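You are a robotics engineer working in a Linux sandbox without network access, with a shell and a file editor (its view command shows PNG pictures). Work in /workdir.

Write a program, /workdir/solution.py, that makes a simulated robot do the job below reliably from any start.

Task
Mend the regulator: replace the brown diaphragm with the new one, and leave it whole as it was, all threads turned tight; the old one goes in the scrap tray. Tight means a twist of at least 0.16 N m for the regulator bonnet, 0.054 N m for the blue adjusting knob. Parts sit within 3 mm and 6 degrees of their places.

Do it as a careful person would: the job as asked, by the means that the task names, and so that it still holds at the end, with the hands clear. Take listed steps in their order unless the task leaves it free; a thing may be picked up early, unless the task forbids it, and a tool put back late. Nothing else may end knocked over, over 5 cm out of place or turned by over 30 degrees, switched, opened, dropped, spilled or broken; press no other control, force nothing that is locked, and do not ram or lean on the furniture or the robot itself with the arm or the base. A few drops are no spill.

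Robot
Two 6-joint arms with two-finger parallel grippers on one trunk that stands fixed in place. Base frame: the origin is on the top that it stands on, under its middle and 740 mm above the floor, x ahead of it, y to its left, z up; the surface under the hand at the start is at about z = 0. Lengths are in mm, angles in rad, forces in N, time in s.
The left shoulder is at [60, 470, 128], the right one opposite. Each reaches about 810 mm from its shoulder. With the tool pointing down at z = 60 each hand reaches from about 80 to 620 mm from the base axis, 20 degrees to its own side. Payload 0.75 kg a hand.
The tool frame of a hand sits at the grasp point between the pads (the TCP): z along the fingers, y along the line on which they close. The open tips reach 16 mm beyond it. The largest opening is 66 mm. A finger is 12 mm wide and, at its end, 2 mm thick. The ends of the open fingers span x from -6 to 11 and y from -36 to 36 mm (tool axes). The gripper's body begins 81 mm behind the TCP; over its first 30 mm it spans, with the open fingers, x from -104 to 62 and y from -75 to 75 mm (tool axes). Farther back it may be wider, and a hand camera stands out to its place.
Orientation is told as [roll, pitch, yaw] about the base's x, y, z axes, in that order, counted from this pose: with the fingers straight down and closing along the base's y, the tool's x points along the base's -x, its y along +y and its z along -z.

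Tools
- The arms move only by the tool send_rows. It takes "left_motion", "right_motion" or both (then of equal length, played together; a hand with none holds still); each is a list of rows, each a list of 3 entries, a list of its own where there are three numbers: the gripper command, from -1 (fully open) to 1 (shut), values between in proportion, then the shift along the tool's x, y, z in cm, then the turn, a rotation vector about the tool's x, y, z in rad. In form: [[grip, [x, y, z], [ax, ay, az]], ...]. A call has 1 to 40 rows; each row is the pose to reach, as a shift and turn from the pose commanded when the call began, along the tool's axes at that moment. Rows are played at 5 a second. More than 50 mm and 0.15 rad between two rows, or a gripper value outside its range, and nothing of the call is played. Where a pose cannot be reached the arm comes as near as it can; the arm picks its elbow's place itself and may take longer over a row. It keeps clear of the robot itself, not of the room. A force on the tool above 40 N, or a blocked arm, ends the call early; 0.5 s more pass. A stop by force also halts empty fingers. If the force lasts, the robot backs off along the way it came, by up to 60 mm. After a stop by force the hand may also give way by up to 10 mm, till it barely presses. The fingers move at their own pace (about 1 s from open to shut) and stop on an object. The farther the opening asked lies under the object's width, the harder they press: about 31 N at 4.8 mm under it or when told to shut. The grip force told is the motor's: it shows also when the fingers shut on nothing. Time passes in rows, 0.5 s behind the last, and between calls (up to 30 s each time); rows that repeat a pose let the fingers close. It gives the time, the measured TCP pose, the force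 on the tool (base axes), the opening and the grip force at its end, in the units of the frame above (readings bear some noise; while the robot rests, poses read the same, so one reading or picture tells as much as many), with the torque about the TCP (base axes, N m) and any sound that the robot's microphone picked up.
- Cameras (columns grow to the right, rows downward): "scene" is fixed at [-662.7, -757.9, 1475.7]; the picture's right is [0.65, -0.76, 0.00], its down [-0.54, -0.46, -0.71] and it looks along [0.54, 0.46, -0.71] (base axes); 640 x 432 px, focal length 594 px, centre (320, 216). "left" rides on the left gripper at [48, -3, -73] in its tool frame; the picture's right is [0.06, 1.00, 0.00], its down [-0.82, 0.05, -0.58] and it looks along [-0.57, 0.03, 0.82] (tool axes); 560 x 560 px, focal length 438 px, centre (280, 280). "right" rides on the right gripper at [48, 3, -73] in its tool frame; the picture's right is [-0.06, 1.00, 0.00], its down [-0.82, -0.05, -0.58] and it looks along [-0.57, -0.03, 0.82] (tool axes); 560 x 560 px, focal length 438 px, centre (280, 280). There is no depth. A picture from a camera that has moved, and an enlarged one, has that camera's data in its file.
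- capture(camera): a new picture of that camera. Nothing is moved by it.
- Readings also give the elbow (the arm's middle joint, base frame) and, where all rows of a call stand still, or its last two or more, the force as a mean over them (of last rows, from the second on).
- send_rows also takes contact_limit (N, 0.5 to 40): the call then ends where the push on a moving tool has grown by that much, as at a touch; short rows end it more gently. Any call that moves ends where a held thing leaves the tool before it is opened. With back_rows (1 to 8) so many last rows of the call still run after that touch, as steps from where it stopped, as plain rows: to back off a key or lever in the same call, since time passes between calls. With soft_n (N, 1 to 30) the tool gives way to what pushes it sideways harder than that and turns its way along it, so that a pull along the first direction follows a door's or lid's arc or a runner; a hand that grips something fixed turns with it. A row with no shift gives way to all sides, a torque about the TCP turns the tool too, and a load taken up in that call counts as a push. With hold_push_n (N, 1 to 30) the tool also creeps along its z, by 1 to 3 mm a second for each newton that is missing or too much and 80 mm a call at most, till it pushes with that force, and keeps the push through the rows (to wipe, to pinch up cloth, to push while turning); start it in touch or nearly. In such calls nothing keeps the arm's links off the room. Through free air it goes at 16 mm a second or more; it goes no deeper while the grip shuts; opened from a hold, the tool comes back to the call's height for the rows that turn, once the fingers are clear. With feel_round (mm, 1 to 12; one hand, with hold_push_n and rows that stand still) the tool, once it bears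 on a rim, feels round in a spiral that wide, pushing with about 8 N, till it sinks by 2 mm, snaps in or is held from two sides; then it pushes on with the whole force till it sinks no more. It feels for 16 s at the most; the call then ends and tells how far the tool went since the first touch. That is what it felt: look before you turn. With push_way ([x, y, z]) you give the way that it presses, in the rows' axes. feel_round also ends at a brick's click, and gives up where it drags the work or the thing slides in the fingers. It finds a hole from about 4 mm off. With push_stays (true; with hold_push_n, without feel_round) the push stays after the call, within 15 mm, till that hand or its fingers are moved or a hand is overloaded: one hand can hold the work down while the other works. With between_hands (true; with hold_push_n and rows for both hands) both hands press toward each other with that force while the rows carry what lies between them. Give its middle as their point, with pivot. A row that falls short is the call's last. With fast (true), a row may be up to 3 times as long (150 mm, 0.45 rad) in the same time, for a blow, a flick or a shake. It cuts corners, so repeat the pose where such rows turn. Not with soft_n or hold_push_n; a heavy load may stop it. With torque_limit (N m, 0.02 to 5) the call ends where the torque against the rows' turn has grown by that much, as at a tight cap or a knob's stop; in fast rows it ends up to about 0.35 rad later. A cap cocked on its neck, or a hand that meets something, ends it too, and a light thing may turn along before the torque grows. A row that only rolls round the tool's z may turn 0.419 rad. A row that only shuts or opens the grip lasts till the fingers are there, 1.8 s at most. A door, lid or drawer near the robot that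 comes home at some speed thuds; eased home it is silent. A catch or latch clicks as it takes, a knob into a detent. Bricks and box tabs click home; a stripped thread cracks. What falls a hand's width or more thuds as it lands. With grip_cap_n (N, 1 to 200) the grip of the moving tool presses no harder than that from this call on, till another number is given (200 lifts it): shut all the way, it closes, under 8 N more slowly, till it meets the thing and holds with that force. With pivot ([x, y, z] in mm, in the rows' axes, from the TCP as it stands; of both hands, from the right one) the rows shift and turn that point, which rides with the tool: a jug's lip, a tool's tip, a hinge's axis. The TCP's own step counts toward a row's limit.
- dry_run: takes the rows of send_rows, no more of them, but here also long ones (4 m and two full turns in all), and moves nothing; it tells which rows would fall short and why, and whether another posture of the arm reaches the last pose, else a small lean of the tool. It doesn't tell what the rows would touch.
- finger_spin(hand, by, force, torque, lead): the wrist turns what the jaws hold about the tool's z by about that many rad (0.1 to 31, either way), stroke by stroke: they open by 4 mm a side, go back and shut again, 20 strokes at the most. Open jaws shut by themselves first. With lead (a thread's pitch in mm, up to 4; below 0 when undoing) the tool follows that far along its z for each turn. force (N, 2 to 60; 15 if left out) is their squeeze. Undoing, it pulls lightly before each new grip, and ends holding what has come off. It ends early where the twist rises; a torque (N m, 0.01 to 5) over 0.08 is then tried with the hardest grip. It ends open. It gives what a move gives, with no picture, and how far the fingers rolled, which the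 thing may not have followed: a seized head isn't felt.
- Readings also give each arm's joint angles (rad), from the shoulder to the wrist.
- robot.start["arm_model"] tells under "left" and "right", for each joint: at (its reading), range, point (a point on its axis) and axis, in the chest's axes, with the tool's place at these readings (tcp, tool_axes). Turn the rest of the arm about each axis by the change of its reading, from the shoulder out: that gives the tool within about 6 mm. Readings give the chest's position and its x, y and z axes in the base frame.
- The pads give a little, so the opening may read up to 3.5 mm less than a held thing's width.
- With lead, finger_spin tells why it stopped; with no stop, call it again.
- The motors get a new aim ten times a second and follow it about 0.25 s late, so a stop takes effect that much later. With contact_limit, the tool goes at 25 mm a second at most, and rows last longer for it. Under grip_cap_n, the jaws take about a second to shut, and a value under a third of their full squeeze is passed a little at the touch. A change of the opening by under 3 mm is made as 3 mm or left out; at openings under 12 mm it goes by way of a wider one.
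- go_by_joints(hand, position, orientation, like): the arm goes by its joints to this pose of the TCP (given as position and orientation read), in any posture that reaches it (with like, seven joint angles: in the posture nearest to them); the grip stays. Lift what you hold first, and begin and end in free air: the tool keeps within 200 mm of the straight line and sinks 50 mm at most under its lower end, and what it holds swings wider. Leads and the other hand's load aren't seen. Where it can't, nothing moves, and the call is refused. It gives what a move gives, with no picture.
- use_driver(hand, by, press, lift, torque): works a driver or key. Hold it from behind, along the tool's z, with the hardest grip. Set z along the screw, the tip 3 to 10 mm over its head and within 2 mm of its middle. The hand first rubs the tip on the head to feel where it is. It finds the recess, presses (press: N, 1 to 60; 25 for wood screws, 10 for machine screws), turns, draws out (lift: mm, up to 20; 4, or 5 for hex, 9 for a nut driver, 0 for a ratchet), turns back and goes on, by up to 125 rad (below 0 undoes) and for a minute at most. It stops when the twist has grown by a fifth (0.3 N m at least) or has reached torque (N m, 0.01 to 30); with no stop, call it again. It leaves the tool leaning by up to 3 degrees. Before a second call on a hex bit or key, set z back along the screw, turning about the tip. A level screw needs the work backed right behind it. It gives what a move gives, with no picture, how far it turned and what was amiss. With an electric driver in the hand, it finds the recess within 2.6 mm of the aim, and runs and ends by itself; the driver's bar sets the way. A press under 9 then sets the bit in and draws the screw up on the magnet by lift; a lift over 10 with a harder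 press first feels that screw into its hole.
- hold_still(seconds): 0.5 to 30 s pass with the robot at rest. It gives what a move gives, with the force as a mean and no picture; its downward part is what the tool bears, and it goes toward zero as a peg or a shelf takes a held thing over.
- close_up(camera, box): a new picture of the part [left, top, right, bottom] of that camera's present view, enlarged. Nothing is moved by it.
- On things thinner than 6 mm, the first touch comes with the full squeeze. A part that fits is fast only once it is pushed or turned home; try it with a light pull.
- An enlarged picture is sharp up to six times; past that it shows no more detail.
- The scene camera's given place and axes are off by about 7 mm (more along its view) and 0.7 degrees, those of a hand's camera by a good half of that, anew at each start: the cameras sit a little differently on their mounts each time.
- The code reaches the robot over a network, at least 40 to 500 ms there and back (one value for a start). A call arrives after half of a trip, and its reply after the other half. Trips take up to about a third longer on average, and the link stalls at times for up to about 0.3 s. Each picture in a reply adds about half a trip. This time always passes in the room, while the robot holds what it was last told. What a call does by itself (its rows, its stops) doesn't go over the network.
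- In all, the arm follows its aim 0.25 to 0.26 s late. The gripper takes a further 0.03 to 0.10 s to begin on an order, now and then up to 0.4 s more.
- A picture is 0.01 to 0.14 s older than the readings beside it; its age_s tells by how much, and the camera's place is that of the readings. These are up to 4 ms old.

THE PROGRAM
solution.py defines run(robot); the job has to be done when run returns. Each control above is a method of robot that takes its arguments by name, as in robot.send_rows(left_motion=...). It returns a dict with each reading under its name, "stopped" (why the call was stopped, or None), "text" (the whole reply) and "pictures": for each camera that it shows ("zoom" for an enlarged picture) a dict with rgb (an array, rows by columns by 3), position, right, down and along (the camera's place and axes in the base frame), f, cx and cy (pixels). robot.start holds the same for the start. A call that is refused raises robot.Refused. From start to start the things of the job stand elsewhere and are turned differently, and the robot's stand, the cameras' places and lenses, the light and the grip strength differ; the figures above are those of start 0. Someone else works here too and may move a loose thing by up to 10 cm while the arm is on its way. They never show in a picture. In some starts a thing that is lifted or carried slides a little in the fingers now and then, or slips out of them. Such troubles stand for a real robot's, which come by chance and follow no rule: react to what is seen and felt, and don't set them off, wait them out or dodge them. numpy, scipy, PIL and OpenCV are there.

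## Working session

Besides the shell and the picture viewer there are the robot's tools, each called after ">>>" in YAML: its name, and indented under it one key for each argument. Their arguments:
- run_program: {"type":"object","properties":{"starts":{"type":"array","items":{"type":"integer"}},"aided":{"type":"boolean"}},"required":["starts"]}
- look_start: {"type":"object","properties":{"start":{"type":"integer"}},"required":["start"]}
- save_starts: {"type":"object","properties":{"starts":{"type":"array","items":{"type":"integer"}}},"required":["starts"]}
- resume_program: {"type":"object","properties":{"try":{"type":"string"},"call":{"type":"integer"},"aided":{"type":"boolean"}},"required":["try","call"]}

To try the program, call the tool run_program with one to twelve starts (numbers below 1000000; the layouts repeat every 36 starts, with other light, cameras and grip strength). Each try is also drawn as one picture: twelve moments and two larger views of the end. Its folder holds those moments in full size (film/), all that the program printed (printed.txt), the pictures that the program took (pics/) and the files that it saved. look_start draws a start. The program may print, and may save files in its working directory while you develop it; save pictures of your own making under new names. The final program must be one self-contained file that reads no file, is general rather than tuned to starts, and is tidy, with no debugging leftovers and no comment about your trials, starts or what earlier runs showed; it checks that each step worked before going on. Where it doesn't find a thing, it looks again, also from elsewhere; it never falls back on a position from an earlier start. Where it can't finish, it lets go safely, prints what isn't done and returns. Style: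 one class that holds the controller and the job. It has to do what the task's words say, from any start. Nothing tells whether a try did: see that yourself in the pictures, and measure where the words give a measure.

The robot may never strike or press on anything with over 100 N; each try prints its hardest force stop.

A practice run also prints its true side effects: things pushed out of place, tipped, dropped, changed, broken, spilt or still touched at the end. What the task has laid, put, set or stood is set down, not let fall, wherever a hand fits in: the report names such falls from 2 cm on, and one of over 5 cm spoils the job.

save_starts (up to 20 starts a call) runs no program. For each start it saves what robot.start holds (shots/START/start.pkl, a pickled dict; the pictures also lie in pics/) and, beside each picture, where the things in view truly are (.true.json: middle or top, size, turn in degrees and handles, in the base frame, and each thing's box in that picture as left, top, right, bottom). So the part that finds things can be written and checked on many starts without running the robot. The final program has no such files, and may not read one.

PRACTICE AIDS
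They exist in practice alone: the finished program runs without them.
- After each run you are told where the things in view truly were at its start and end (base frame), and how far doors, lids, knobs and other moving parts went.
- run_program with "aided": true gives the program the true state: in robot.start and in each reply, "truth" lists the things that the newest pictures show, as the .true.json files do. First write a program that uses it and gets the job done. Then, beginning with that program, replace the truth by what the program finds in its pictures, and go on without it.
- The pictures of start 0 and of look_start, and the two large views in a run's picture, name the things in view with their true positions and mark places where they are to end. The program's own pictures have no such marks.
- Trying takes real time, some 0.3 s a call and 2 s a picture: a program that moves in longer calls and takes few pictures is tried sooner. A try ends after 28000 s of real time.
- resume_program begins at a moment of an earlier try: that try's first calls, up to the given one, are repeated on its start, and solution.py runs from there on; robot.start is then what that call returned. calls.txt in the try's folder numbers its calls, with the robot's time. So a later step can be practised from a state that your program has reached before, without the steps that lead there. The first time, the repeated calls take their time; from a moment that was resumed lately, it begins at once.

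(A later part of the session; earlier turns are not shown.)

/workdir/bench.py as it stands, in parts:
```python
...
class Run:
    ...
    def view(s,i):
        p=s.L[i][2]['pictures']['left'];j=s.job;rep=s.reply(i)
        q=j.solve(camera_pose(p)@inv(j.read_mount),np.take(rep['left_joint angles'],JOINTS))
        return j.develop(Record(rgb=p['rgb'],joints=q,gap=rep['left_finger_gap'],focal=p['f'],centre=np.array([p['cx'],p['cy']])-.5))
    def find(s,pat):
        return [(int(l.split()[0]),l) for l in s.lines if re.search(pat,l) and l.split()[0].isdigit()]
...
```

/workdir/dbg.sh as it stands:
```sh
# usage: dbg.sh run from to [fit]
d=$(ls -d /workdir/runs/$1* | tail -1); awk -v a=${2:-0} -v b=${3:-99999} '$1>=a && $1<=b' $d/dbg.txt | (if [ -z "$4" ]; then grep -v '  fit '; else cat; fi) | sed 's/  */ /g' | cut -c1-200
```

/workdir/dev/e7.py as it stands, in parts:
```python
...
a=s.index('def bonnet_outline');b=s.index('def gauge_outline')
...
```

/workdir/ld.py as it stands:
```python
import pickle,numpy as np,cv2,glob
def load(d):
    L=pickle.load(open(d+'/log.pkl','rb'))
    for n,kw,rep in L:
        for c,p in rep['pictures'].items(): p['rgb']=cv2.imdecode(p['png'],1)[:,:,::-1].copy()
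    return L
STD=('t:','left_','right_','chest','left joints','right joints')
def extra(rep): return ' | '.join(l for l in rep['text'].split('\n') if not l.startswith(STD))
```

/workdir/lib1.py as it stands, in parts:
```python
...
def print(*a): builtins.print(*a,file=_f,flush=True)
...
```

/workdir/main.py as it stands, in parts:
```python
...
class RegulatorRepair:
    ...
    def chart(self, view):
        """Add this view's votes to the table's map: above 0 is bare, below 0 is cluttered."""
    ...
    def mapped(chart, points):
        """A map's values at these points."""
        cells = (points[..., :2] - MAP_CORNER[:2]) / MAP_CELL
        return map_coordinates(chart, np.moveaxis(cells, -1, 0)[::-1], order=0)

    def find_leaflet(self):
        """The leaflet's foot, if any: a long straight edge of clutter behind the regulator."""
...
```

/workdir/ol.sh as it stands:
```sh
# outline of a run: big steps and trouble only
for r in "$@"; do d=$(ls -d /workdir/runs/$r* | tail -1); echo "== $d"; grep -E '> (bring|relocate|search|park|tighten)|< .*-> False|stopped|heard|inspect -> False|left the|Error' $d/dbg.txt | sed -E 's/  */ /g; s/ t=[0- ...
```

View /workdir/v/a.jpg

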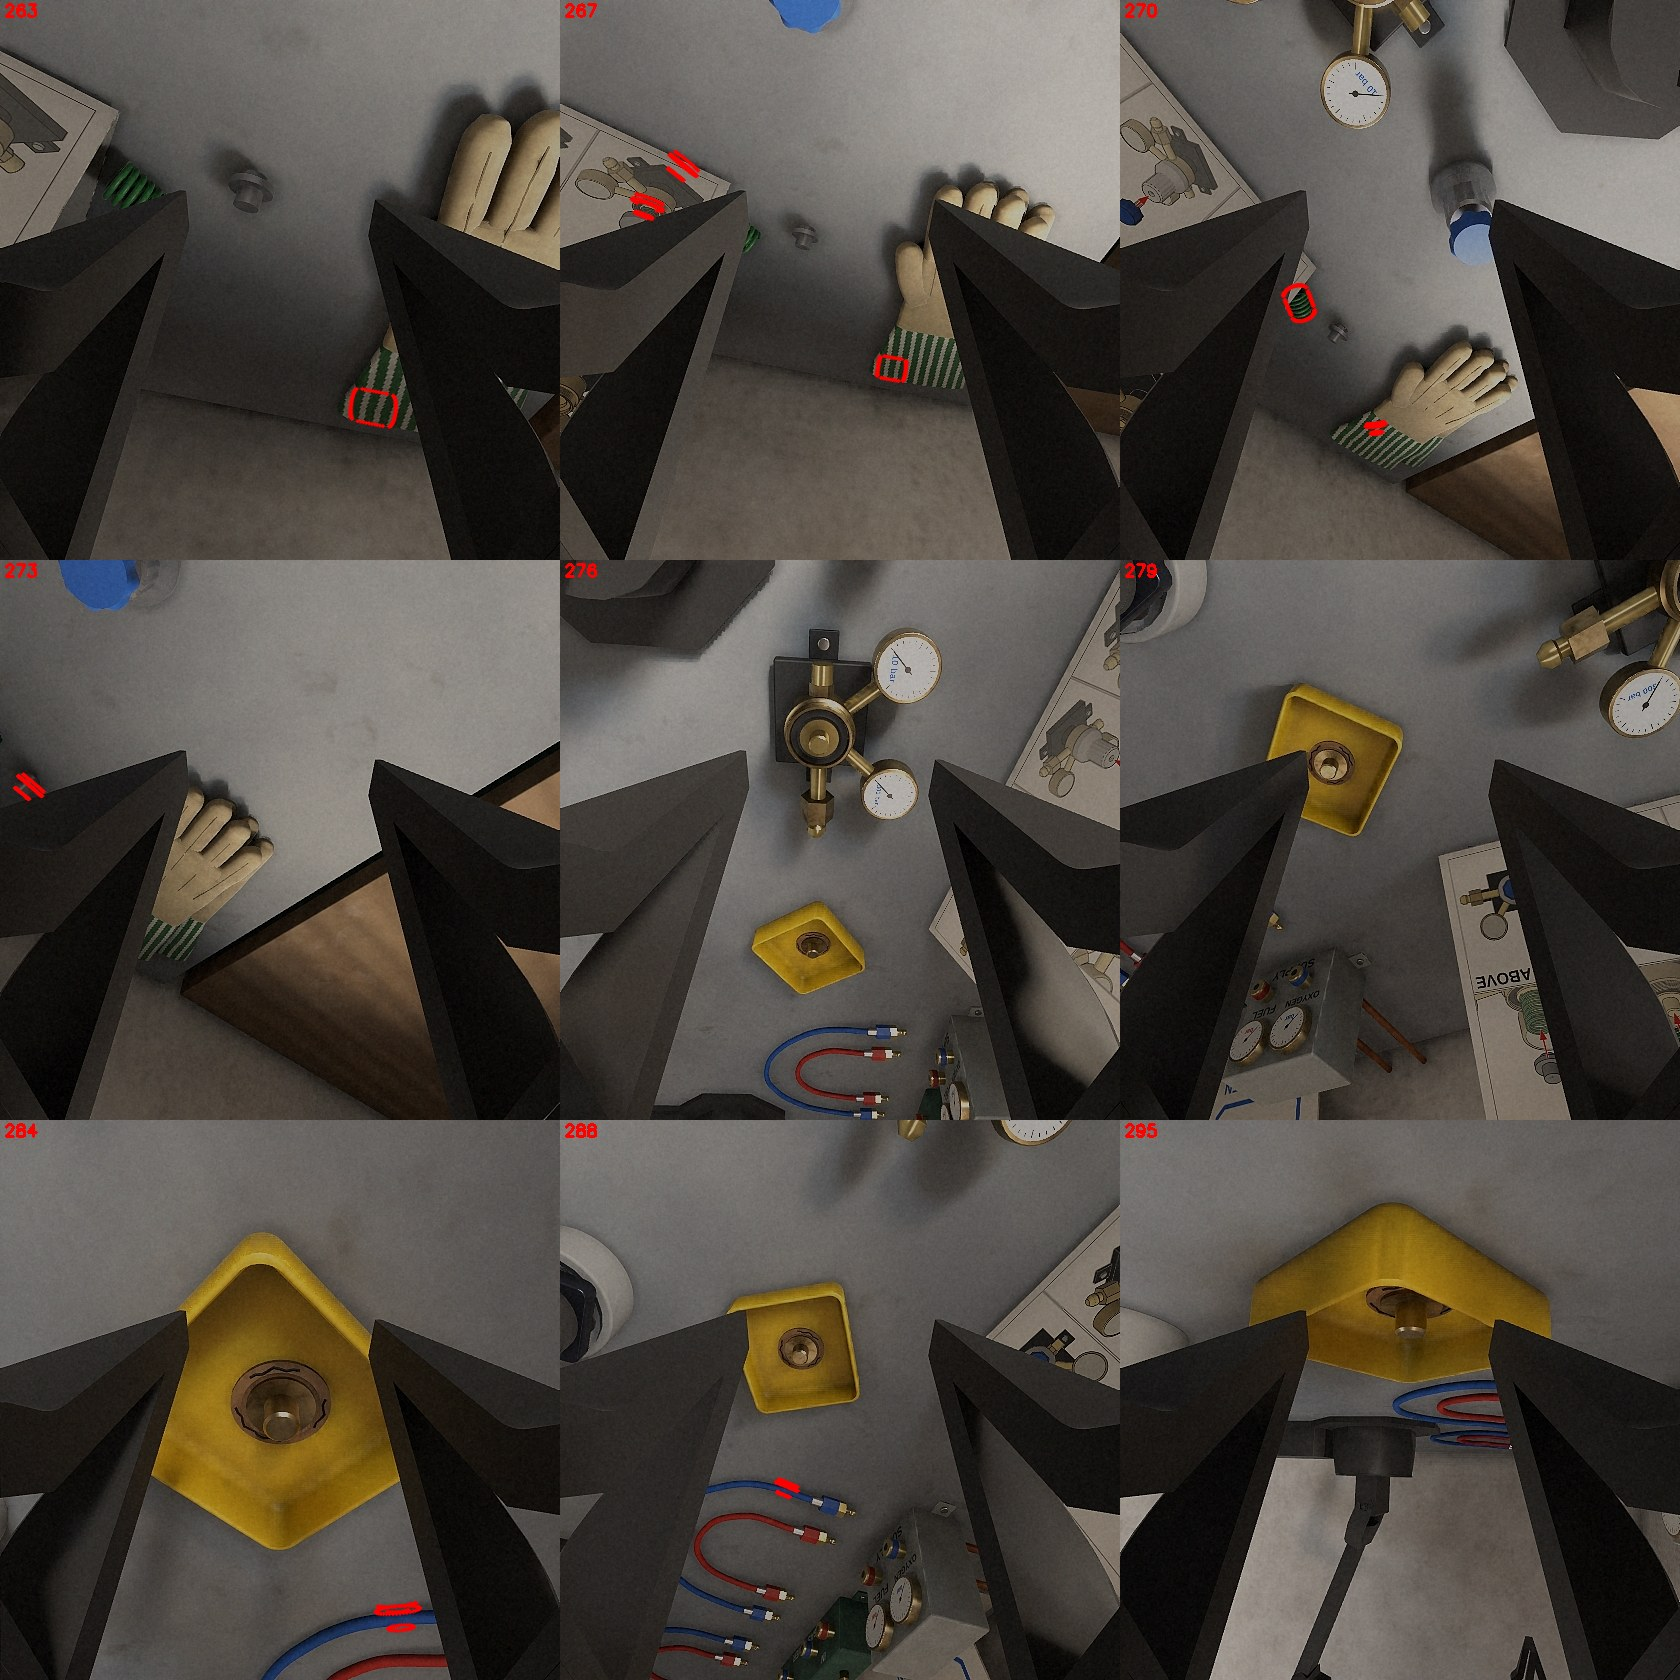

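```bash
cd /workdir && cat >> bench.py <<'EOF'
def remap(r):
    j=r.job;end=r.find('> search')[0][0];first=r.find('> calibrate')[0][0]
    for i,(n,k,_) in enumerate(r.L):
        if n=='capture' and first<i<=end: j.chart(r.view(i))
    j.find_leaflet()
EOF
cat > t30.py <<'EOF'
from bench import *
r=Run('040_start72');j=r.job;remap(r)
im=np.clip(128+j.table*25,0,255).astype(np.uint8);im=cv2.cvtColor(im,cv2.COLOR_GRAY2BGR);im=cv2.resize(im,None,fx=2,fy=2)
for p,c in [((596,699),0),((416,436),0),((462,410),0),((548,704),0),((254,-131),0),((217,-216),0),((234,430),0),((227,266),0),((465,490),1),((453,550),1),((500,546),1)]:
    print(p,c,j.mapped(j.table,np.array([[*p,0.]])),j.mapped(j.clutter,np.array([[*p,0.]])))
    cv2.circle(im,(int(p[0]+150),int(p[1]+350)),12,(0,255,0) if c else (0,0,255),1)
cv2.imwrite('v/a.jpg',im)
v=r.view(263);cv2.imwrite('v/b.jpg',cv2.resize(v.rgb[140:240,200:300,::-1],None,fx=6,fy=6,interpolation=cv2.INTER_CUBIC))
EOF
python3 t30.py
```

```text
(596, 699) 0 [0.] [False]
(416, 436) 0 [-8.] [ True]
(462, 410) 0 [-6.4] [ True]
(548, 704) 0 [0.] [ True]
(254, -131) 0 [3.] [ True]
(217, -216) 0 [1.] [ True]
(234, 430) 0 [9.4] [False]
(227, 266) 0 [-18.8] [ True]
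(465, 490) 1 [-1.6] [ True]
(453, 550) 1 [1.] [False]
(500, 546) 1 [1.] [False]
```

View /workdir/v/a.jpg

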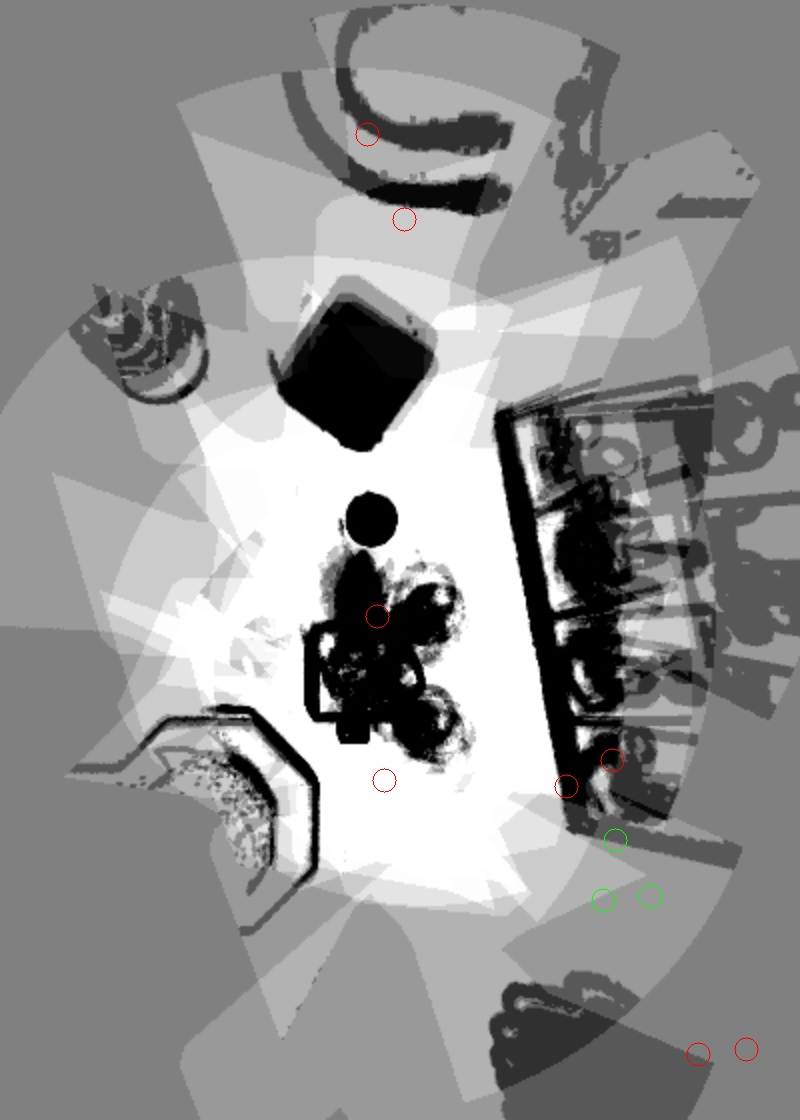

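View /workdir/v/b.jpg

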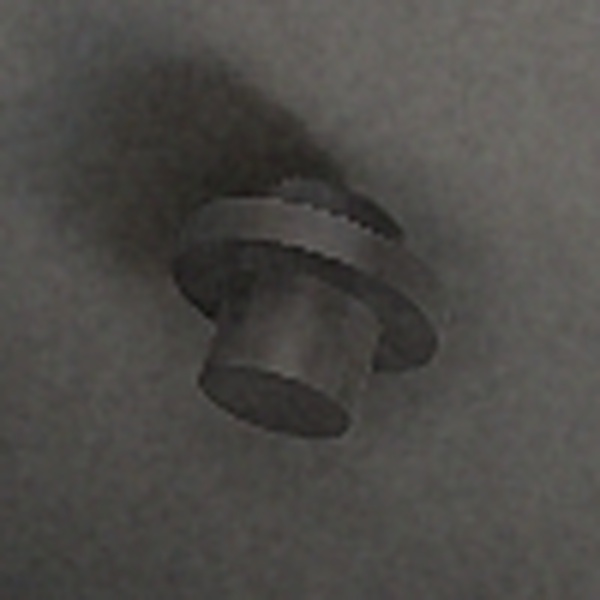

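```bash
cd /workdir && for d in runs/0[2-4]*; do if [ -f $d/dbg.txt ]; then x=$(grep -n -i "left the\|thud" $d/dbg.txt | head -3 | cut -c1-150 | sed 's/  */ /g' | tr '\n' ';'); [ -n "$x" ] && echo "$d $x"; fi; done; ls runs | wc -l
```

```text
runs/033_start9 2404: 423 !! stopped in row 4 (left hand): the held thing left the tool; the commanded pose is now the measured one stops so far: 4, the hardest a;
runs/034_start12 398: 117 !! None heard: thud;
runs/038_start63 309: 89 !! stopped in row 6 (left hand): the held thing left the tool; the commanded pose is now the measured one stopped in row 6 (left hand): ;
runs/040_start72 459: 150 !! stopped in row 5 (left hand): the held thing left the tool; the commanded pose is now the measured one stopped in row 5 (left hand): t;886: 257 !! stopped in row 8 (left hand): the held thing left the tool; the commanded pose is now the measured one stopped in row 8 (left hand): t;
93
```

```bash
cd /workdir && sh dbg.sh 033_start9 412 432 | grep -v "site\|admits" | cut -c1-150 | head -50; echo; sh dbg.sh 038_start63 80 95 | grep -v "site\|admits"| cut -c1-150 | head -40; echo; sh dbg.sh 040_start72 143 163 | grep -v "site\|admits"| cut -c1-150 | head -50; echo;  sh dbg.sh 040_start80 143 167 | grep -v "site\|admits"| cut -c1-150 | head -60
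```

```text
 412 < pick -> True 
 413 move -> True n=1 at <[201.1 123.3 115.1] t1.4 y-44> err [ 1.4 -1.4 10.6] F[1.3, -4.5, -20.2]
 414 inspect -> True in_hand [-4.01 0.08 59.13] axis [1.3 0.4] place <[202.4 122.4 56.4] t0.3 y-44>
 414 > install bonnet t=689.2
 415 !! stopped in row 6 (left hand): the force on the tool passed its limit at 46 N (the readings are from after the stop); the commanded pose is now
 415 move -> False n=1 at <[199.3 125.6 134.4] t3.5 y-44> err [ 1.8 -2.3 42.3] F[-0.3, 1.5, -3.7]
 415 < install -> False 
 416 inspect -> True in_hand [-4.01 0.08 59.13] axis [1.3 0.4] place <[199.6 126.4 75.2] t2.2 y-44>
 416 > install bonnet t=691.6
 417 !! stopped in row 4 (left hand): the force on the tool passed its limit at 45 N (the readings are from after the stop); the commanded pose is now
 417 move -> False n=1 at <[199.2 125.6 134.5] t3.6 y-44> err [ 0.1 -0. 43.3] F[-0.9, 1.5, -3.8]
 417 < install -> False 
 418 inspect -> True in_hand [-4.01 0.08 59.13] axis [1.3 0.4] place <[199.3 126.3 75. ] t2.4 y-44>
 418 > install bonnet t=693.5
 419 !! stopped in row 4 (left hand): the force on the tool passed its limit at 66 N (the readings are from after the stop); the commanded pose is now
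 419 move -> False n=1 at <[198.7 125.8 135.2] t4.2 y-44> err [ 0.5 -0.2 42.6] F[3.2, -6.5, 6.7]
 419 < install -> False 
 420 inspect -> True in_hand [-4.01 0.08 59.13] axis [1.3 0.4] place <[198.7 126.9 76.3] t2.8 y-44>
 420 > install bonnet t=695.5
 421 !! stopped in row 5 (left hand): the force on the tool passed its limit at 42 N (the readings are from after the stop); the commanded pose is now
 421 move -> False n=1 at <[194.6 130. 150.5] t5.5 y-45> err [ 4.1 -4.2 27.7] F[-2.0, 0.5, 15.5]
 421 < install -> False 
 422 inspect -> True in_hand [-4.01 0.08 59.13] axis [1.3 0.4] place <[193.5 132. 91.6] t4.1 y-45>
 422 > install bonnet t=697.6
 423 !! stopped in row 4 (left hand): the held thing left the tool; the commanded pose is now the measured one stops so far: 4, the hardest at 66 N | 
 423 move -> False n=1 at <[193.5 129.8 179.4] t5.0 y-44> err [ 1. 0.2 -0.7] F[-2.9, 4.9, -2.2]
 423 < install -> False 
 423 > withdraw t=700.4
 424 !! None stops so far: 4, the hardest at 66 N
 424 inspect -> False 
 425 !! None stops so far: 4, the hardest at 66 N
 426 !! None stops so far: 4, the hardest at 66 N
 426 move -> True n=1 at <[192.4 131.1 267.1] t1.2 y-45> err [ 1.4 -2. -7.1] F[0.3, -2.0, -4.5]
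 426 < withdraw -> None 

 81 TRUE new diaphragm [302.0, -125.0, 25.0] tilt 0 [15.0, 34.0]
 81 move -> True n=1 at <[ 313. -115.8 45.7] t20.1 y-31> err [-0.8 1.4 -3.5] F[-5.2, 15.5, -2.5]
 81 < pick -> True 
 82 inspect -> True in_hand [ 8.07 0.07 29.14] axis [-19.1 -0.2] place <[ 314.5 -117.9 15.7] t0.7 y-32>
 82 > park new diaphragm t=198.6
 83 !! None every row is in reach
 83 choose -> <[228.7 251.7 30.2] t19.5 y-52> 
 84 TRUE new diaphragm [299.0, -132.0, 168.0] tilt 15 [151.0, 185.0]
 84 move -> True n=1 at <[ 311.5 -118.2 188.6] t27.5 y-28> err [1.5 2.3 6.9] F[10.7, -27.1, 6.3]
 85 TRUE new diaphragm [241.0, 159.0, 174.0] tilt 4 [163.0, 185.0]
 86 TRUE new diaphragm [223.0, 242.0, 174.0] tilt 1 [165.0, 184.0]
 86 move -> True n=2 at <[225.7 250.5 197.9] t20.8 y-52> err [ 3. 1.1 -2.4] F[5.6, -7.5, 0.8]
 87 TRUE new diaphragm [229.0, 244.0, 36.0] tilt 1 [27.0, 45.0]
 87 move -> True n=1 at <[231.8 252.9 59.8] t20.3 y-52> err [-3.1 -1.2 -4.6] F[-0.5, 1.5, 3.9]
 88 inspect -> True in_hand [ 9.16 -0.02 31.13] axis [-19.9 -0. ] place <[233. 250.1 27.8] t0.0 y-52>
 88 > set_down new diaphragm <[230. 250. 0.] t0.0 y-52> t=215.1
 89 !! stopped in row 6 (left hand): the held thing left the tool; the commanded pose is now the measured one stopped in row 6 (left hand): the held t
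 89 TRUE new diaphragm [229.0, 244.0, 9.0] tilt 0 [0.0, 18.0]
 89 move -> False n=1 at <[231.3 252.6 39.1] t21.0 y-52> err [-2.7 -0.8 -2.8] F[-2.8, 2.1, -1.3]
 89 < set_down -> None 
 89 < park -> False 
 90 inspect -> False 
 90 > pick new diaphragm t=219.0
 92 !! None every row is in reach
 92 choose -> <[232.8 250.6 29.8] t0.0 y-52> 
 93 move -> True n=1 at <[232. 251.8 81.6] t22.1 y-51> err [-0.2 -0.2 -0.7] F[1.9, -2.6, -7.0]
 94 move -> True n=1 at <[232.7 250.1 82.3] t1.0 y-52> err [ 0.1 0.5 -1.4] F[-5.5, 5.8, -1.8]
 95 move -> True n=1 at <[233.8 248.9 62.1] t1.0 y-52> err [-1. 1.7 -3.3] F[-0.1, -0.4, 4.1]

 143 settle -> True n=4 at <[203.3 323.8 85.5] t0.5 y46> err [-0.1 -0.8 -0.2] F[0.5, 0.0, -1.8]
 144 seated spring <[203.4 323.2 61.3] t0.1 y0> -> True 
 144 detect view spring <[203.3 323. 61.3] t0.0 y0> 40 -> <[203.4 323.2 61.3] t0.0 y0> 
 145 TRUE green spring [199.0, 321.0, 77.0] tilt 0 [61.0, 93.0]
 145 TRUE spring button [199.0, 321.0, 97.0] tilt 0 [87.0, 107.0]
 145 shut 18 -> None gap 24.5 force 16.4
 147 TRUE green spring [199.0, 322.0, 95.0] tilt 0 [79.0, 112.0]
 147 TRUE spring button [199.0, 322.0, 115.0] tilt 0 [105.0, 126.0]
 147 move -> True n=1 at <[203. 324.9 104.3] t0.7 y46> err [ 0. -1. -0.5] F[1.6, -0.8, -7.8]
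 147 < pick -> True 
 148 TRUE green spring [199.0, 322.0, 96.0] tilt 0 [80.0, 112.0]
 148 TRUE spring button [199.0, 321.0, 116.0] tilt 0 [106.0, 126.0]
 148 inspect -> True in_hand [ 0.08 -0.26 24.43] axis [-0.2 0.3] place <[202.5 324.7 80.2] t0.4 y46>
 148 > park spring t=349.5
 149 !! None every row is in reach
 149 TRUE green spring [199.0, 321.0, 96.0] tilt 0 [80.0, 112.0]
 149 choose -> <[249.9 650. 24.4] t0.4 y95> 
 150 !! stopped in row 5 (left hand): the held thing left the tool; the commanded pose is now the measured one stopped in row 5 (left hand): the held 
 150 TRUE green spring [201.0, 320.0, 77.0] tilt 0 [61.0, 93.0]
 150 TRUE spring button [202.0, 318.0, 102.0] tilt 41 [83.0, 122.0]
 150 move -> False n=1 at <[203.5 325. 143.4] t0.8 y46> err [-0.5 -0.1 0. ] F[-0.9, 0.9, 1.5]
 150 < park -> False 
 151 inspect -> False 
 151 > pick spring t=354.5
 153 !! None every row is in reach
 153 choose -> <[203.6 325. 143. ] t0.0 y46> 
 154 move -> True n=1 at <[203.3 324.2 191.8] t0.9 y46> err [ 0.1 0.7 -0.6] F[-0.6, -1.3, -4.9]
 155 move -> True n=1 at <[202.8 324.7 198.4] t0.4 y46> err [0.8 0.2 0.5] F[0.2, -1.9, -5.6]
 156 seated spring <[203.7 322.5 61.6] t0.9 y0> -> True 
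 156 detect view spring <[203.7 325.1 119. ] t0.6 y46> 40 -> <[203.7 322.5 61.4] t0.0 y0> 
 156 < pick -> False 
 156 > pick spring t=358.5
 158 !! None every row is in reach
 158 choose -> <[203.7 322.5 85.4] t0.0 y0> 
 159 move -> True n=1 at <[204. 322.7 140.9] t0.1 y0> err [-0.3 -0.2 0.5] F[0.6, 0.5, 2.4]
 160 detect view spring <[203.7 322.5 61.4] t0.0 y0> 40 -> <[204.4 322.9 60.3] t1.3 y-0> 
 160 settle -> True n=0 at <[204. 322.7 140.9] t0.1 y0> err [ 0.3 -0. -0.6] F[0.6, 0.5, 2.4]
 161 move -> True n=1 at <[203.8 322.2 86.5] t0.3 y0> err [ 0.5 0.4 -0.2] F[0.7, -0.8, 5.9]
 162 settle -> True n=1 at <[204.6 322.1 84.8] t0.3 y0> err [-0.3 0.5 -0.5] F[-2.3, 2.3, 3.2]
 163 seated spring <[203.9 322.9 60.6] t2.0 y0> -> True 
 163 detect view spring <[204.4 322.9 60.3] t1.3 y-0> 40 -> <[203.9 322.9 61.5] t0.0 y0> 

 144 move -> True n=2 at <[301.1 275.9 143.2] t0.4 y46> err [ 1.9 -0. -2.1] F[-6.7, 5.8, -3.0]
 145 TRUE green spring [300.0, 270.0, 77.0] tilt 0 [61.0, 93.0]
 145 TRUE spring button [300.0, 270.0, 97.0] tilt 0 [87.0, 107.0]
 145 TRUE brown diaphragm [300.0, 270.0, 66.0] tilt 0 [57.0, 75.0]
 145 seated spring <[303.2 276. 61.1] t0.2 y1> -> True 
 145 detect view spring <[303. 275.9 61.1] t0.0 y1> 40 -> <[303.2 276. 61.3] t0.0 y0> 
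 146 settle -> True n=1 at <[303.7 274.6 142.9] t0.2 y46> err [-0.4 1.4 -1.6] F[-8.1, 5.2, -3.6]
 147 move -> True n=1 at <[304.2 275. 87.6] t0.3 y47> err [-1. 1. -0.3] F[1.2, -1.3, 4.6]
 149 settle -> True n=2 at <[303.2 275.7 85.2] t0.5 y47> err [0.1 0.3 0.1] F[-4.8, 3.2, -0.8]
 150 seated spring <[303.4 276. 61.4] t0.0 y1> -> True 
 150 detect view spring <[303.2 276. 61.3] t0.0 y0> 40 -> <[303.4 276. 61.3] t0.0 y0> 
 151 TRUE green spring [299.0, 271.0, 77.0] tilt 0 [61.0, 93.0]
 151 TRUE spring button [299.0, 271.0, 97.0] tilt 0 [87.0, 107.0]
 151 shut 18 -> None gap 24.6 force 15.9
 153 TRUE green spring [298.0, 270.0, 94.0] tilt 0 [78.0, 111.0]
 153 TRUE spring button [298.0, 270.0, 114.0] tilt 0 [104.0, 125.0]
 153 move -> True n=1 at <[302.2 275.6 102.5] t1.0 y47> err [0.1 0.9 0.8] F[-0.2, -0.3, -8.1]
 153 < pick -> True 
 154 TRUE green spring [298.0, 270.0, 95.0] tilt 0 [79.0, 111.0]
 154 TRUE spring button [298.0, 270.0, 115.0] tilt 0 [105.0, 125.0]
 154 inspect -> True in_hand [ 0.24 0.13 23.83] axis [0.2 0.4] place <[301.1 276.1 79.5] t0.6 y47>
 154 > park spring t=337.6
 155 !! None every row is in reach
 155 choose -> <[270.3 429.7 23.8] t0.5 y6> 
 156 TRUE green spring [299.0, 271.0, 77.0] tilt 3 [61.0, 94.0]
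 156 TRUE spring button [299.0, 271.0, 103.0] tilt 31 [84.0, 121.0]
 156 move -> True n=1 at <[303.1 275.4 116.5] t0.9 y47> err [-0.8 0.2 0.6] F[0.5, -2.1, -8.9]
 157 TRUE green spring [300.0, 270.0, 77.0] tilt 0 [61.0, 93.0]
 157 TRUE spring button [268.0, 417.0, 104.0] tilt 32 [85.0, 122.0]
 158 TRUE spring button [267.0, 425.0, 104.0] tilt 32 [85.0, 122.0]
 158 move -> True n=2 at <[268.1 428.7 117.2] t0.1 y6> err [ 2.2 1.1 -0.1] F[8.6, -2.8, 0.1]
 159 TRUE spring button [270.0, 426.0, 40.0] tilt 32 [21.0, 58.0]
 159 move -> True n=1 at <[271.7 429.8 53. ] t0.0 y7> err [-1.4 -0.1 0.8] F[0.5, 0.4, 4.8]
 160 TRUE spring button [270.0, 425.0, 39.0] tilt 32 [21.0, 58.0]
 161 TRUE spring button [271.0, 425.0, 12.0] tilt 32 [-6.0, 31.0]
 161 > release spring t=356.9
 162 TRUE spring button [270.0, 425.0, 12.0] tilt 32 [-6.0, 31.0]
 163 TRUE spring button [270.0, 418.0, 10.0] tilt 0 [0.0, 20.0]
 164 move -> True n=1 at <[271.9 427.4 85.1] t0.4 y6> err [-0.3 0.8 -1.2] F[0.1, 0.2, -8.3]
 165 detect view spring <[271.9 429. 2. ] t0.5 y6> 40 -> None 
 165 < release -> None 
 165 inspect -> False 
 165 < park -> False 
 165 > pick spring t=362.5
 167 !! None every row is in reach
 167 choose -> <[271.8 429. 26. ] t0.0 y23> 
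```

>>> run_program:
  starts: [72,80,63]
  aided: true

```text
start 72: the program ran to its end; ended at 918 s after 453 calls; force stops 0; side effects: none; picture: runs/042_start72/film.png
truly, at the start (base frame, mm): new diaphragm middle [216.0, 168.0, 9.0], turned -62.0 degrees; regulator bonnet middle [200.0, 320.0, 84.0], turned -90.0 degrees; blue adjusting knob middle [200.0, 320.0, 129.0], turned -90.0 degrees; scrap tray top [198.0, 29.0, 4.0], turned -55.0 degrees; red hose plug middle [318.0, -360.0, 9.0], turned -90.0 degrees; hose chart middle [580.0, -450.0, 148.0], turned -90.0 degrees; leaflet middle [476.0, 249.0, 133.0], turned -101.0 degrees; red hose middle [225.0, -287.0, 5.0]; red hose plug middle [318.0, -215.0, 9.0], turned -90.0 degrees; blue hose plug middle [318.0, -155.0, 9.0], turned -90.0 degrees
truly, at the end (base frame, mm): regulator bonnet middle [200.0, 320.0, 84.0], turned -65.0 degrees; blue adjusting knob middle [200.0, 320.0, 129.0], turned -65.0 degrees; brown diaphragm middle [200.0, 26.0, 13.0], turned 134.0 degrees; scrap tray top [198.0, 29.0, 4.0], turned -55.0 degrees; leaflet middle [476.0, 249.0, 133.0], turned -101.0 degrees; red hose plug middle [318.0, -360.0, 9.0], turned -90.0 degrees; hose chart middle [580.0, -450.0, 148.0], turned -90.0 degrees; red hose middle [225.0, -287.0, 5.0]; scrap tray middle [198.0, 29.0, 15.0], turned -55.0 degrees; red hose plug middle [318.0, -215.0, 9.0], turned -90.0 degrees; blue hose plug middle [318.0, -155.0, 9.0], turned -90.0 degrees
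The regulator is mended.
calls 454 t 917.7 cpu 22

start 80: the program ran to its end; ended at 835 s after 453 calls; force stops 0; side effects: none; picture: runs/042_start80/film.png
truly, at the start (base frame, mm): new diaphragm middle [332.0, 93.0, 9.0], turned -124.0 degrees; regulator bonnet middle [300.0, 270.0, 84.0], turned -90.0 degrees; blue adjusting knob middle [300.0, 270.0, 129.0], turned -90.0 degrees; scrap tray top [214.0, 51.0, 4.0], turned -91.0 degrees; red hose plug middle [418.0, -410.0, 9.0], turned -90.0 degrees; red hose middle [325.0, -337.0, 5.0]; leaflet middle [545.0, 211.0, 133.0], turned -101.0 degrees; red hose plug middle [418.0, -265.0, 9.0], turned -90.0 degrees; blue hose plug middle [418.0, -205.0, 9.0], turned -90.0 degrees; hose chart middle [680.0, -500.0, 148.0], turned -90.0 degrees
truly, at the end (base frame, mm): regulator bonnet middle [300.0, 270.0, 84.0], turned -70.0 degrees; blue adjusting knob middle [300.0, 270.0, 129.0], turned -70.0 degrees; brown diaphragm middle [221.0, 51.0, 13.0], turned 155.0 degrees; scrap tray top [214.0, 51.0, 4.0], turned -91.0 degrees; leaflet middle [545.0, 211.0, 133.0], turned -101.0 degrees; red hose plug middle [418.0, -410.0, 9.0], turned -90.0 degrees; scrap tray middle [214.0, 51.0, 15.0], turned -91.0 degrees; red hose middle [325.0, -337.0, 5.0]; red hose plug middle [418.0, -265.0, 9.0], turned -90.0 degrees; blue hose plug middle [418.0, -205.0, 9.0], turned -90.0 degrees; hose chart middle [680.0, -500.0, 148.0], turned -90.0 degrees
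The regulator is mended.
calls 454 t 835.1 cpu 23

start 63: the program ran to its end; ended at 988 s after 569 calls; force stops 0; side effects: none; picture: runs/042_start63/film.png
truly, at the start (base frame, mm): new diaphragm middle [302.0, -123.0, 9.0], turned -154.0 degrees; regulator bonnet middle [250.0, 70.0, 84.0], turned -90.0 degrees; blue adjusting knob middle [250.0, 70.0, 129.0], turned -90.0 degrees; scrap tray top [131.0, 88.0, 4.0], turned 153.0 degrees; scrap tray middle [131.0, 88.0, 15.0], turned 153.0 degrees; leaflet middle [558.0, 45.0, 133.0], turned -84.0 degrees; work gloves middle [518.0, 476.0, 13.0], turned -170.0 degrees
truly, at the end (base frame, mm): regulator bonnet middle [250.0, 70.0, 84.0], turned 56.0 degrees; blue adjusting knob middle [250.0, 70.0, 129.0], turned 56.0 degrees; brown diaphragm middle [135.0, 84.0, 13.0], turned 75.0 degrees; scrap tray top [131.0, 88.0, 4.0], turned 153.0 degrees; scrap tray middle [131.0, 88.0, 15.0], turned 153.0 degrees; red hose middle [275.0, -537.0, 5.0]; red hose plug middle [368.0, -465.0, 9.0], turned -90.0 degrees; blue hose plug middle [368.0, -405.0, 9.0], turned -90.0 degrees; red hose plug middle [368.0, -610.0, 9.0], turned -90.0 degrees; leaflet middle [558.0, 45.0, 133.0], turned -84.0 degrees; hose chart middle [630.0, -700.0, 148.0], turned -90.0 degrees
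The regulator is mended.
calls 570 t 987.6 cpu 27
```

```bash
cd /workdir && sh ol.sh 042_start72 042_start80 042_start63; for r in 042_start72 042_start80 042_start63; do grep -n "left the\|thud" runs/$r/dbg.txt | cut -c1-100; done
```

```text
== /workdir/runs/042_start72
 61 > search scrap tray (view,view,view,view,view,view,view,view,view,; 64 > search new  (view,view,view,view,view,view,view,view,view,view); 88 > bring bonnet g; 118 > park bonnet; 133 > bring spring button g; 146 > park spring button; 163 > bring spring g; 178 > park spring; 192 > bring brown  g; 224 > bring new  g; 230 > relocate new ; 233 < pick -> False ; 264 > bring spring g; 304 > bring spring button g; 338 > bring bonnet g; 389 > tighten bonnet; 426 > tighten knob;
== /workdir/runs/042_start80
 60 > search scrap tray (view,view,view,view,view,view,view,view,view,; 63 > search new  (view,view,view,view,view,view,view,view,view,view); 95 > bring bonnet g; 123 > park bonnet; 140 > bring spring button g; 153 > park spring button; 165 > bring spring g; 177 > park spring; 190 > bring brown  g; 220 > bring new  g; 266 > bring spring g; 272 > relocate spring; 275 < pick -> False ; 307 > bring spring button g; 338 > bring bonnet g; 382 > tighten bonnet; 421 > tighten knob;
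== /workdir/runs/042_start63
 60 > search scrap tray (view,view,view,view,view,view,view,view,view,; 63 > search new  (view,view,view,view,view,view,view,view,view,view); 66 > bring new  g; 80 < pick -> False ; 92 < pick -> False ; 104 < pick -> False ; 116 < pick -> False ; 131 > park new ; 177 > bring bonnet g; 210 > park bonnet; 226 > bring spring button g; 241 > park spring button; 257 > bring spring g; 271 > park spring; 288 > bring brown  g; 321 > bring new  g; 350 > bring spring g; 361 < pick -> False ; 412 > bring spring button g; 439 > bring bonnet g; 487 > tighten bonnet; 531 > tighten knob;
```

```bash
cd /workdir && sh dbg.sh 042_start80 264 282 | grep -v "site\|admits" | cut -c1-150 | head -50; echo; sh dbg.sh 042_start63 66 131 | grep -v "site\|admits\|in reach"| cut -c1-130 | head -70; echo; sh dbg.sh 042_start63 350 372 | grep -v "site\|admits\|in reach"| cut -c1-130 | head -30
```

```text
 264 TRUE new diaphragm [299.0, 270.0, 66.0] tilt 0 [57.0, 75.0]
 265 move -> True n=1 at <[302.7 276. 114.9] t0.6 y1> err [ 1.1 -0.7 -0.5] F[1.2, -1.2, -7.7]
 266 seated new diaphragm <[303.8 276.6 57.1] t0.2 y1> -> True 
 266 detect view new diaphragm <[303.8 276.2 59.9] t0.9 y1> 40 -> <[303.8 276.6 57.5] t0.0 y0> 
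 266 < release -> <[303.8 276.6 57.5] t0.0 y0> 
 266 seated new diaphragm <[303.8 276.6 57.5] t0.0 y0> -> True 
 266 < install -> True 
 266 < bring -> None 
 266 > bring spring g t=489.8
 266 > pick spring t=489.8
 268 !! None every row is in reach
 268 choose -> <[347.5 446.8 26.3] t0.0 y-5> 
 269 move -> True n=1 at <[348. 443.6 102.6] t0.5 y-5> err [-0.5 3.2 -0.9] F[-6.4, -0.8, -0.7]
 270 move -> True n=1 at <[348.3 446.8 64. ] t0.6 y-5> err [-0.8 -0. 1.4] F[2.0, -0.4, 6.2]
 271 detect view spring <[347.6 446.7 -0.7] t0.2 y-4> 40 -> None 
 272 move -> True n=1 at <[348.2 445.9 63.9] t0.7 y-5> err [0.1 0.9 0. ] F[0.9, 0.8, -0.7]
 272 > relocate spring t=500.2
 273 move -> True n=1 at <[346.7 445.5 260.1] t0.0 y-5> err [ 1.5 0.3 -0.1] F[-8.5, 0.6, -7.4]
 274 move -> True n=1 at <[240.5 458.3 299.3] t0.5 y-5> err [ 1.5 -0.1 -1. ] F[5.7, -0.7, 6.9]
 275 TRUE green spring [283.0, 381.0, 16.0] tilt 0 [0.0, 32.0]
 275 detect view spring <[347.6 446.7 -0.7] t0.2 y-4> 130 -> <[285.8 387.1 -1.5] t1.6 y0> 
 275 < relocate -> None 
 275 < pick -> False 
 275 > pick spring t=506.2
 277 !! None every row is in reach
 277 choose -> <[285.5 387.5 25.7] t0.0 y-54> 
 278 move -> True n=1 at <[285.8 386.7 65.5] t0.3 y-54> err [-0.3 0.8 -0.8] F[2.1, 0.0, 4.7]
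 279 detect view spring <[285.8 387.1 -1.5] t1.6 y0> 40 -> <[285.3 386.4 -0.5] t0.1 y-0> 
 279 settle -> True n=0 at <[285.8 386.7 65.5] t0.3 y-54> err [-0.5 -0.3 0.2] F[2.1, 0.0, 4.7]
 280 move -> True n=1 at <[285.7 385.9 29.3] t0.3 y-55> err [-0.3 0.4 -0.5] F[2.3, -0.4, 5.1]
 282 settle -> True n=2 at <[285.6 385.7 26.9] t0.1 y-55> err [-0.3 0.7 -0.1] F[3.6, -0.7, -4.7]

 66 choose -> <[ 311.7 -115. 23.8] t16.0 y-32> 
 66 > bring new diaphragm g t=174.6
 66 > pick new diaphragm t=174.6
 68 choose -> <[ 311.7 -115. 23.8] t16.0 y-32> 
 69 move -> True n=1 at <[ 307.5 -111.9 97.1] t16.0 y-31> err [-2.6 1.2 1.3] F[-8.7, 20.1, -3.5]
 70 move -> True n=1 at <[ 310.6 -109.4 48.9] t15.9 y-32> err [-5.7 -1.3 2.7] F[-7.3, 20.8, -1.3]
 71 detect view new diaphragm <[ 314.1 -116.6 -1. ] t0.4 y0> 40 -> <[ 314.5 -115.8 -0. ] t0.2 y0> 
 73 settle -> True n=2 at <[ 307.1 -110.7 53.4] t15.7 y-32> err [-1.8 0.7 -0.8] F[-8.3, 20.2, -1.4]
 74 move -> True n=1 at <[ 312.9 -115. 25.3] t15.9 y-32> err [-0.8 0.7 1.4] F[-8.6, 21.8, -0.6]
 79 settle -> False n=5 at <[ 313.3 -117. 26.1] t15.8 y-31> err [-1.2 2.7 -1.3] F[2.4, -7.0, 2.9]
 80 move -> True n=1 at <[ 306.6 -110. 39.1] t15.4 y-32> err [-1.3 0. 13.5] F[4.1, -8.1, -4.2]
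 80 < pick -> False 
 80 > pick new diaphragm t=194.0
 82 choose -> <[ 315. -113. 24.8] t16.0 y-101> 
 83 move -> True n=1 at <[ 307.4 -112.2 50.8] t16.0 y-32> err [-0.7 2.1 -4.9] F[-7.7, 21.4, -2.4]
 85 move -> True n=2 at <[ 316.3 -104.9 41.1] t15.5 y-100> err [ 0.1 -0.3 11.6] F[13.5, -28.1, -1.0]
 86 detect view new diaphragm <[ 314.5 -115.8 -0. ] t0.2 y0> 40 -> <[ 313.5 -116.7 0. ] t0.4 y-0> 
 88 settle -> True n=2 at <[ 315.7 -106.3 52.3] t16.1 y-101> err [-0.1 0.3 0.4] F[-3.6, 6.5, -3.3]
 89 move -> True n=1 at <[ 316.1 -115.5 28.6] t16.1 y-101> err [-2. 1.6 -1.8] F[3.7, -6.5, 2.5]
 91 settle -> False n=2 at <[ 314.3 -114.1 28.7] t15.8 y-101> err [-0.2 0.2 -3.9] F[-8.9, 16.5, -1.3]
 92 move -> True n=1 at <[ 314.7 -105.2 39.7] t15.2 y-101> err [ 0.9 -0.8 13. ] F[13.3, -26.7, -1.2]
 92 < pick -> False 
 92 > pick new diaphragm t=211.7
 94 choose -> <[ 311.2 -115.1 24.8] t16.0 y-32> 
 95 move -> True n=1 at <[ 314. -104.7 40.4] t15.1 y-101> err [ 0.8 -0.5 5.7] F[-5.6, 11.2, -2.2]
 97 move -> True n=2 at <[ 305. -110.6 40.7] t15.5 y-32> err [-0.6 -0.3 12. ] F[11.2, -30.1, -1.2]
 98 detect view new diaphragm <[ 313.5 -116.7 0. ] t0.4 y-0> 40 -> <[ 314.8 -115.9 0.1] t0.5 y0> 
 100 settle -> True n=2 at <[ 305.2 -110.4 51.8] t15.8 y-32> err [0.4 0.3 1. ] F[-2.0, 6.0, -2.9]
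 101 move -> True n=1 at <[ 312.8 -117.8 27.6] t16.5 y-32> err [-0.5 3.4 -0.7] F[-2.0, 5.7, 1.0]
 103 settle -> False n=2 at <[ 313.3 -116. 30.2] t16.2 y-32> err [-0.9 1.6 -5.3] F[-2.1, 7.6, 0.8]
 104 move -> True n=1 at <[ 305.5 -109. 40.8] t15.3 y-32> err [ 0.1 -1.2 12. ] F[10.0, -28.7, -1.4]
 104 < pick -> False 
 104 > pick new diaphragm t=229.4
 106 choose -> <[ 315.2 -113.2 24.9] t16.0 y-101> 
 107 move -> True n=1 at <[ 305.3 -111.2 46.1] t15.3 y-33> err [0.1 2.3 0.1] F[-8.0, 22.1, -1.6]
 109 move -> True n=2 at <[ 318.3 -105.7 45.8] t15.8 y-100> err [-1.5 0.4 7. ] F[10.9, -20.9, -1.2]
 110 detect view new diaphragm <[ 314.8 -115.9 0.1] t0.5 y0> 40 -> <[ 313.4 -116.1 0.2] t0.2 y-0> 
 112 settle -> True n=2 at <[ 315.9 -106.1 53.6] t16.0 y-101> err [-0.5 0.6 -0.8] F[7.9, -15.6, -0.9]
 113 move -> True n=1 at <[ 316.1 -116.2 26.6] t16.5 y-101> err [-2.1 2.8 0.3] F[-10.2, 20.0, 0.2]
 115 settle -> False n=2 at <[ 315.1 -115.8 31.4] t16.5 y-101> err [-1.1 2.4 -6.5] F[-10.3, 20.5, 0.1]
 116 move -> True n=1 at <[ 316.2 -105.7 43. ] t15.5 y-101> err [-0.7 0.3 9.8] F[13.4, -27.7, -1.3]
 116 < pick -> False 
 116 > pick new diaphragm t=247.4
 118 choose -> <[ 311.1 -114.6 25. ] t16.0 y-32> 
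 120 move -> True n=2 at <[ 304.5 -109.2 43.1] t15.5 y-32> err [-0.2 -1.1 9.7] F[10.3, -29.9, -0.7]
 121 detect view new diaphragm <[ 313.4 -116.1 0.2] t0.2 y-0> 40 -> <[ 314.4 -115.3 0.1] t0.4 y0> 
 123 settle -> False n=2 at <[ 306. -110.2 48.6] t16.3 y-32> err [-0.8 0.7 4.1] F[1.6, -4.0, -4.1]
 124 move -> True n=1 at <[ 312.8 -116.1 23.2] t16.0 y-32> err [-0.8 2.4 3.7] F[-8.6, 22.3, 0.7]
 126 settle -> True n=2 at <[ 311.9 -113.9 24.7] t15.3 y-32> err [0.2 0.2 0.1] F[-6.7, 15.5, -1.0]
 127 detect view new diaphragm <[ 314.4 -115.3 0.1] t0.4 y0> 40 -> <[ 314.7 -115.2 0.2] t0.6 y0> 
 128 shut 200 -> None gap 13.8 force 20.9
 130 TRUE new diaphragm [301.0, -123.0, 18.0] tilt 0 [9.0, 27.0]
 130 move -> True n=1 at <[ 312.2 -115.8 35.6] t15.0 y-32> err [0. 1.3 3.1] F[-4.7, 13.0, 0.0]
 130 < pick -> True 
 131 inspect -> True in_hand [ 4.86 -0.04 26.07] axis [-14.7 0.2] place <[ 313.9 -117. 9.1] t0.1 y-32>
 131 > park new diaphragm t=265.4

 350 seated new diaphragm <[257.4 77.4 56.6] t0.1 y1> -> True 
 350 detect view new diaphragm <[258.1 77.5 59.6] t0.7 y2> 40 -> <[257.4 77.4 57. ] t0.0 y0> 
 350 < release -> <[257.4 77.4 57. ] t0.0 y0> 
 350 seated new diaphragm <[257.4 77.4 57. ] t0.0 y0> -> True 
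 350 < install -> True 
 350 < bring -> None 
 350 > bring spring g t=613.3
 350 > pick spring t=613.3
 352 choose -> <[258.7 442.6 25.8] t0.0 y9> 
 354 move -> True n=2 at <[257.3 438.8 101.9] t1.4 y9> err [ 1.4 3.8 -0.6] F[2.4, -0.4, 1.6]
 355 move -> True n=1 at <[258.7 440.5 65.8] t0.6 y9> err [ 0. 2.1 -1. ] F[-1.1, 0.2, 5.0]
 356 detect view spring <[258.5 442.4 -1.4] t1.0 y11> 40 -> <[258.7 442.5 -1.2] t1.1 y11> 
 357 settle -> True n=1 at <[258.6 442.4 65.1] t0.3 y9> err [ 0.3 0.2 -0.2] F[-2.5, 0.6, 1.5]
 358 move -> True n=1 at <[259. 440.2 28. ] t0.5 y9> err [-0.1 2.5 -0.1] F[0.1, 1.1, 3.9]
 360 settle -> False n=2 at <[260.4 439.4 26.9] t0.6 y10> err [-1.5 3.3 -1. ] F[4.6, -2.1, -6.1]
 361 move -> True n=1 at <[258. 442.6 64.2] t0.5 y9> err [0.9 0.1 0.7] F[1.6, -1.0, -6.8]
 361 < pick -> False 
 361 > pick spring t=632.0
 363 choose -> <[258.9 442.7 25.9] t0.0 y95> 
 365 move -> True n=2 at <[257.7 442.5 64.4] t0.7 y95> err [1.2 0.2 0.5] F[-4.4, 0.8, -3.0]
 366 detect view spring <[258.7 442.5 -1.2] t1.1 y11> 40 -> <[257. 442.9 -1.6] t0.2 y11> 
 366 settle -> True n=0 at <[257.7 442.5 64.4] t0.7 y95> err [-0.6 0.5 0.2] F[-4.4, 0.8, -3.0]
 367 move -> True n=1 at <[256.9 442.5 28.5] t0.3 y95> err [ 0.1 0.4 -0.9] F[1.2, 0.0, 5.2]
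 369 settle -> True n=2 at <[257.5 443. 25.4] t0.1 y95> err [-0.4 -0.1 0.2] F[2.5, 0.6, -1.1]
 370 detect view spring <[257. 442.9 -1.6] t0.2 y11> 40 -> <[256.8 443.1 -2.1] t1.3 y11> 
 371 TRUE green spring [259.0, 435.0, 16.0] tilt 0 [0.0, 32.0]
 371 shut 18 -> None gap 24.9 force 16.2
```

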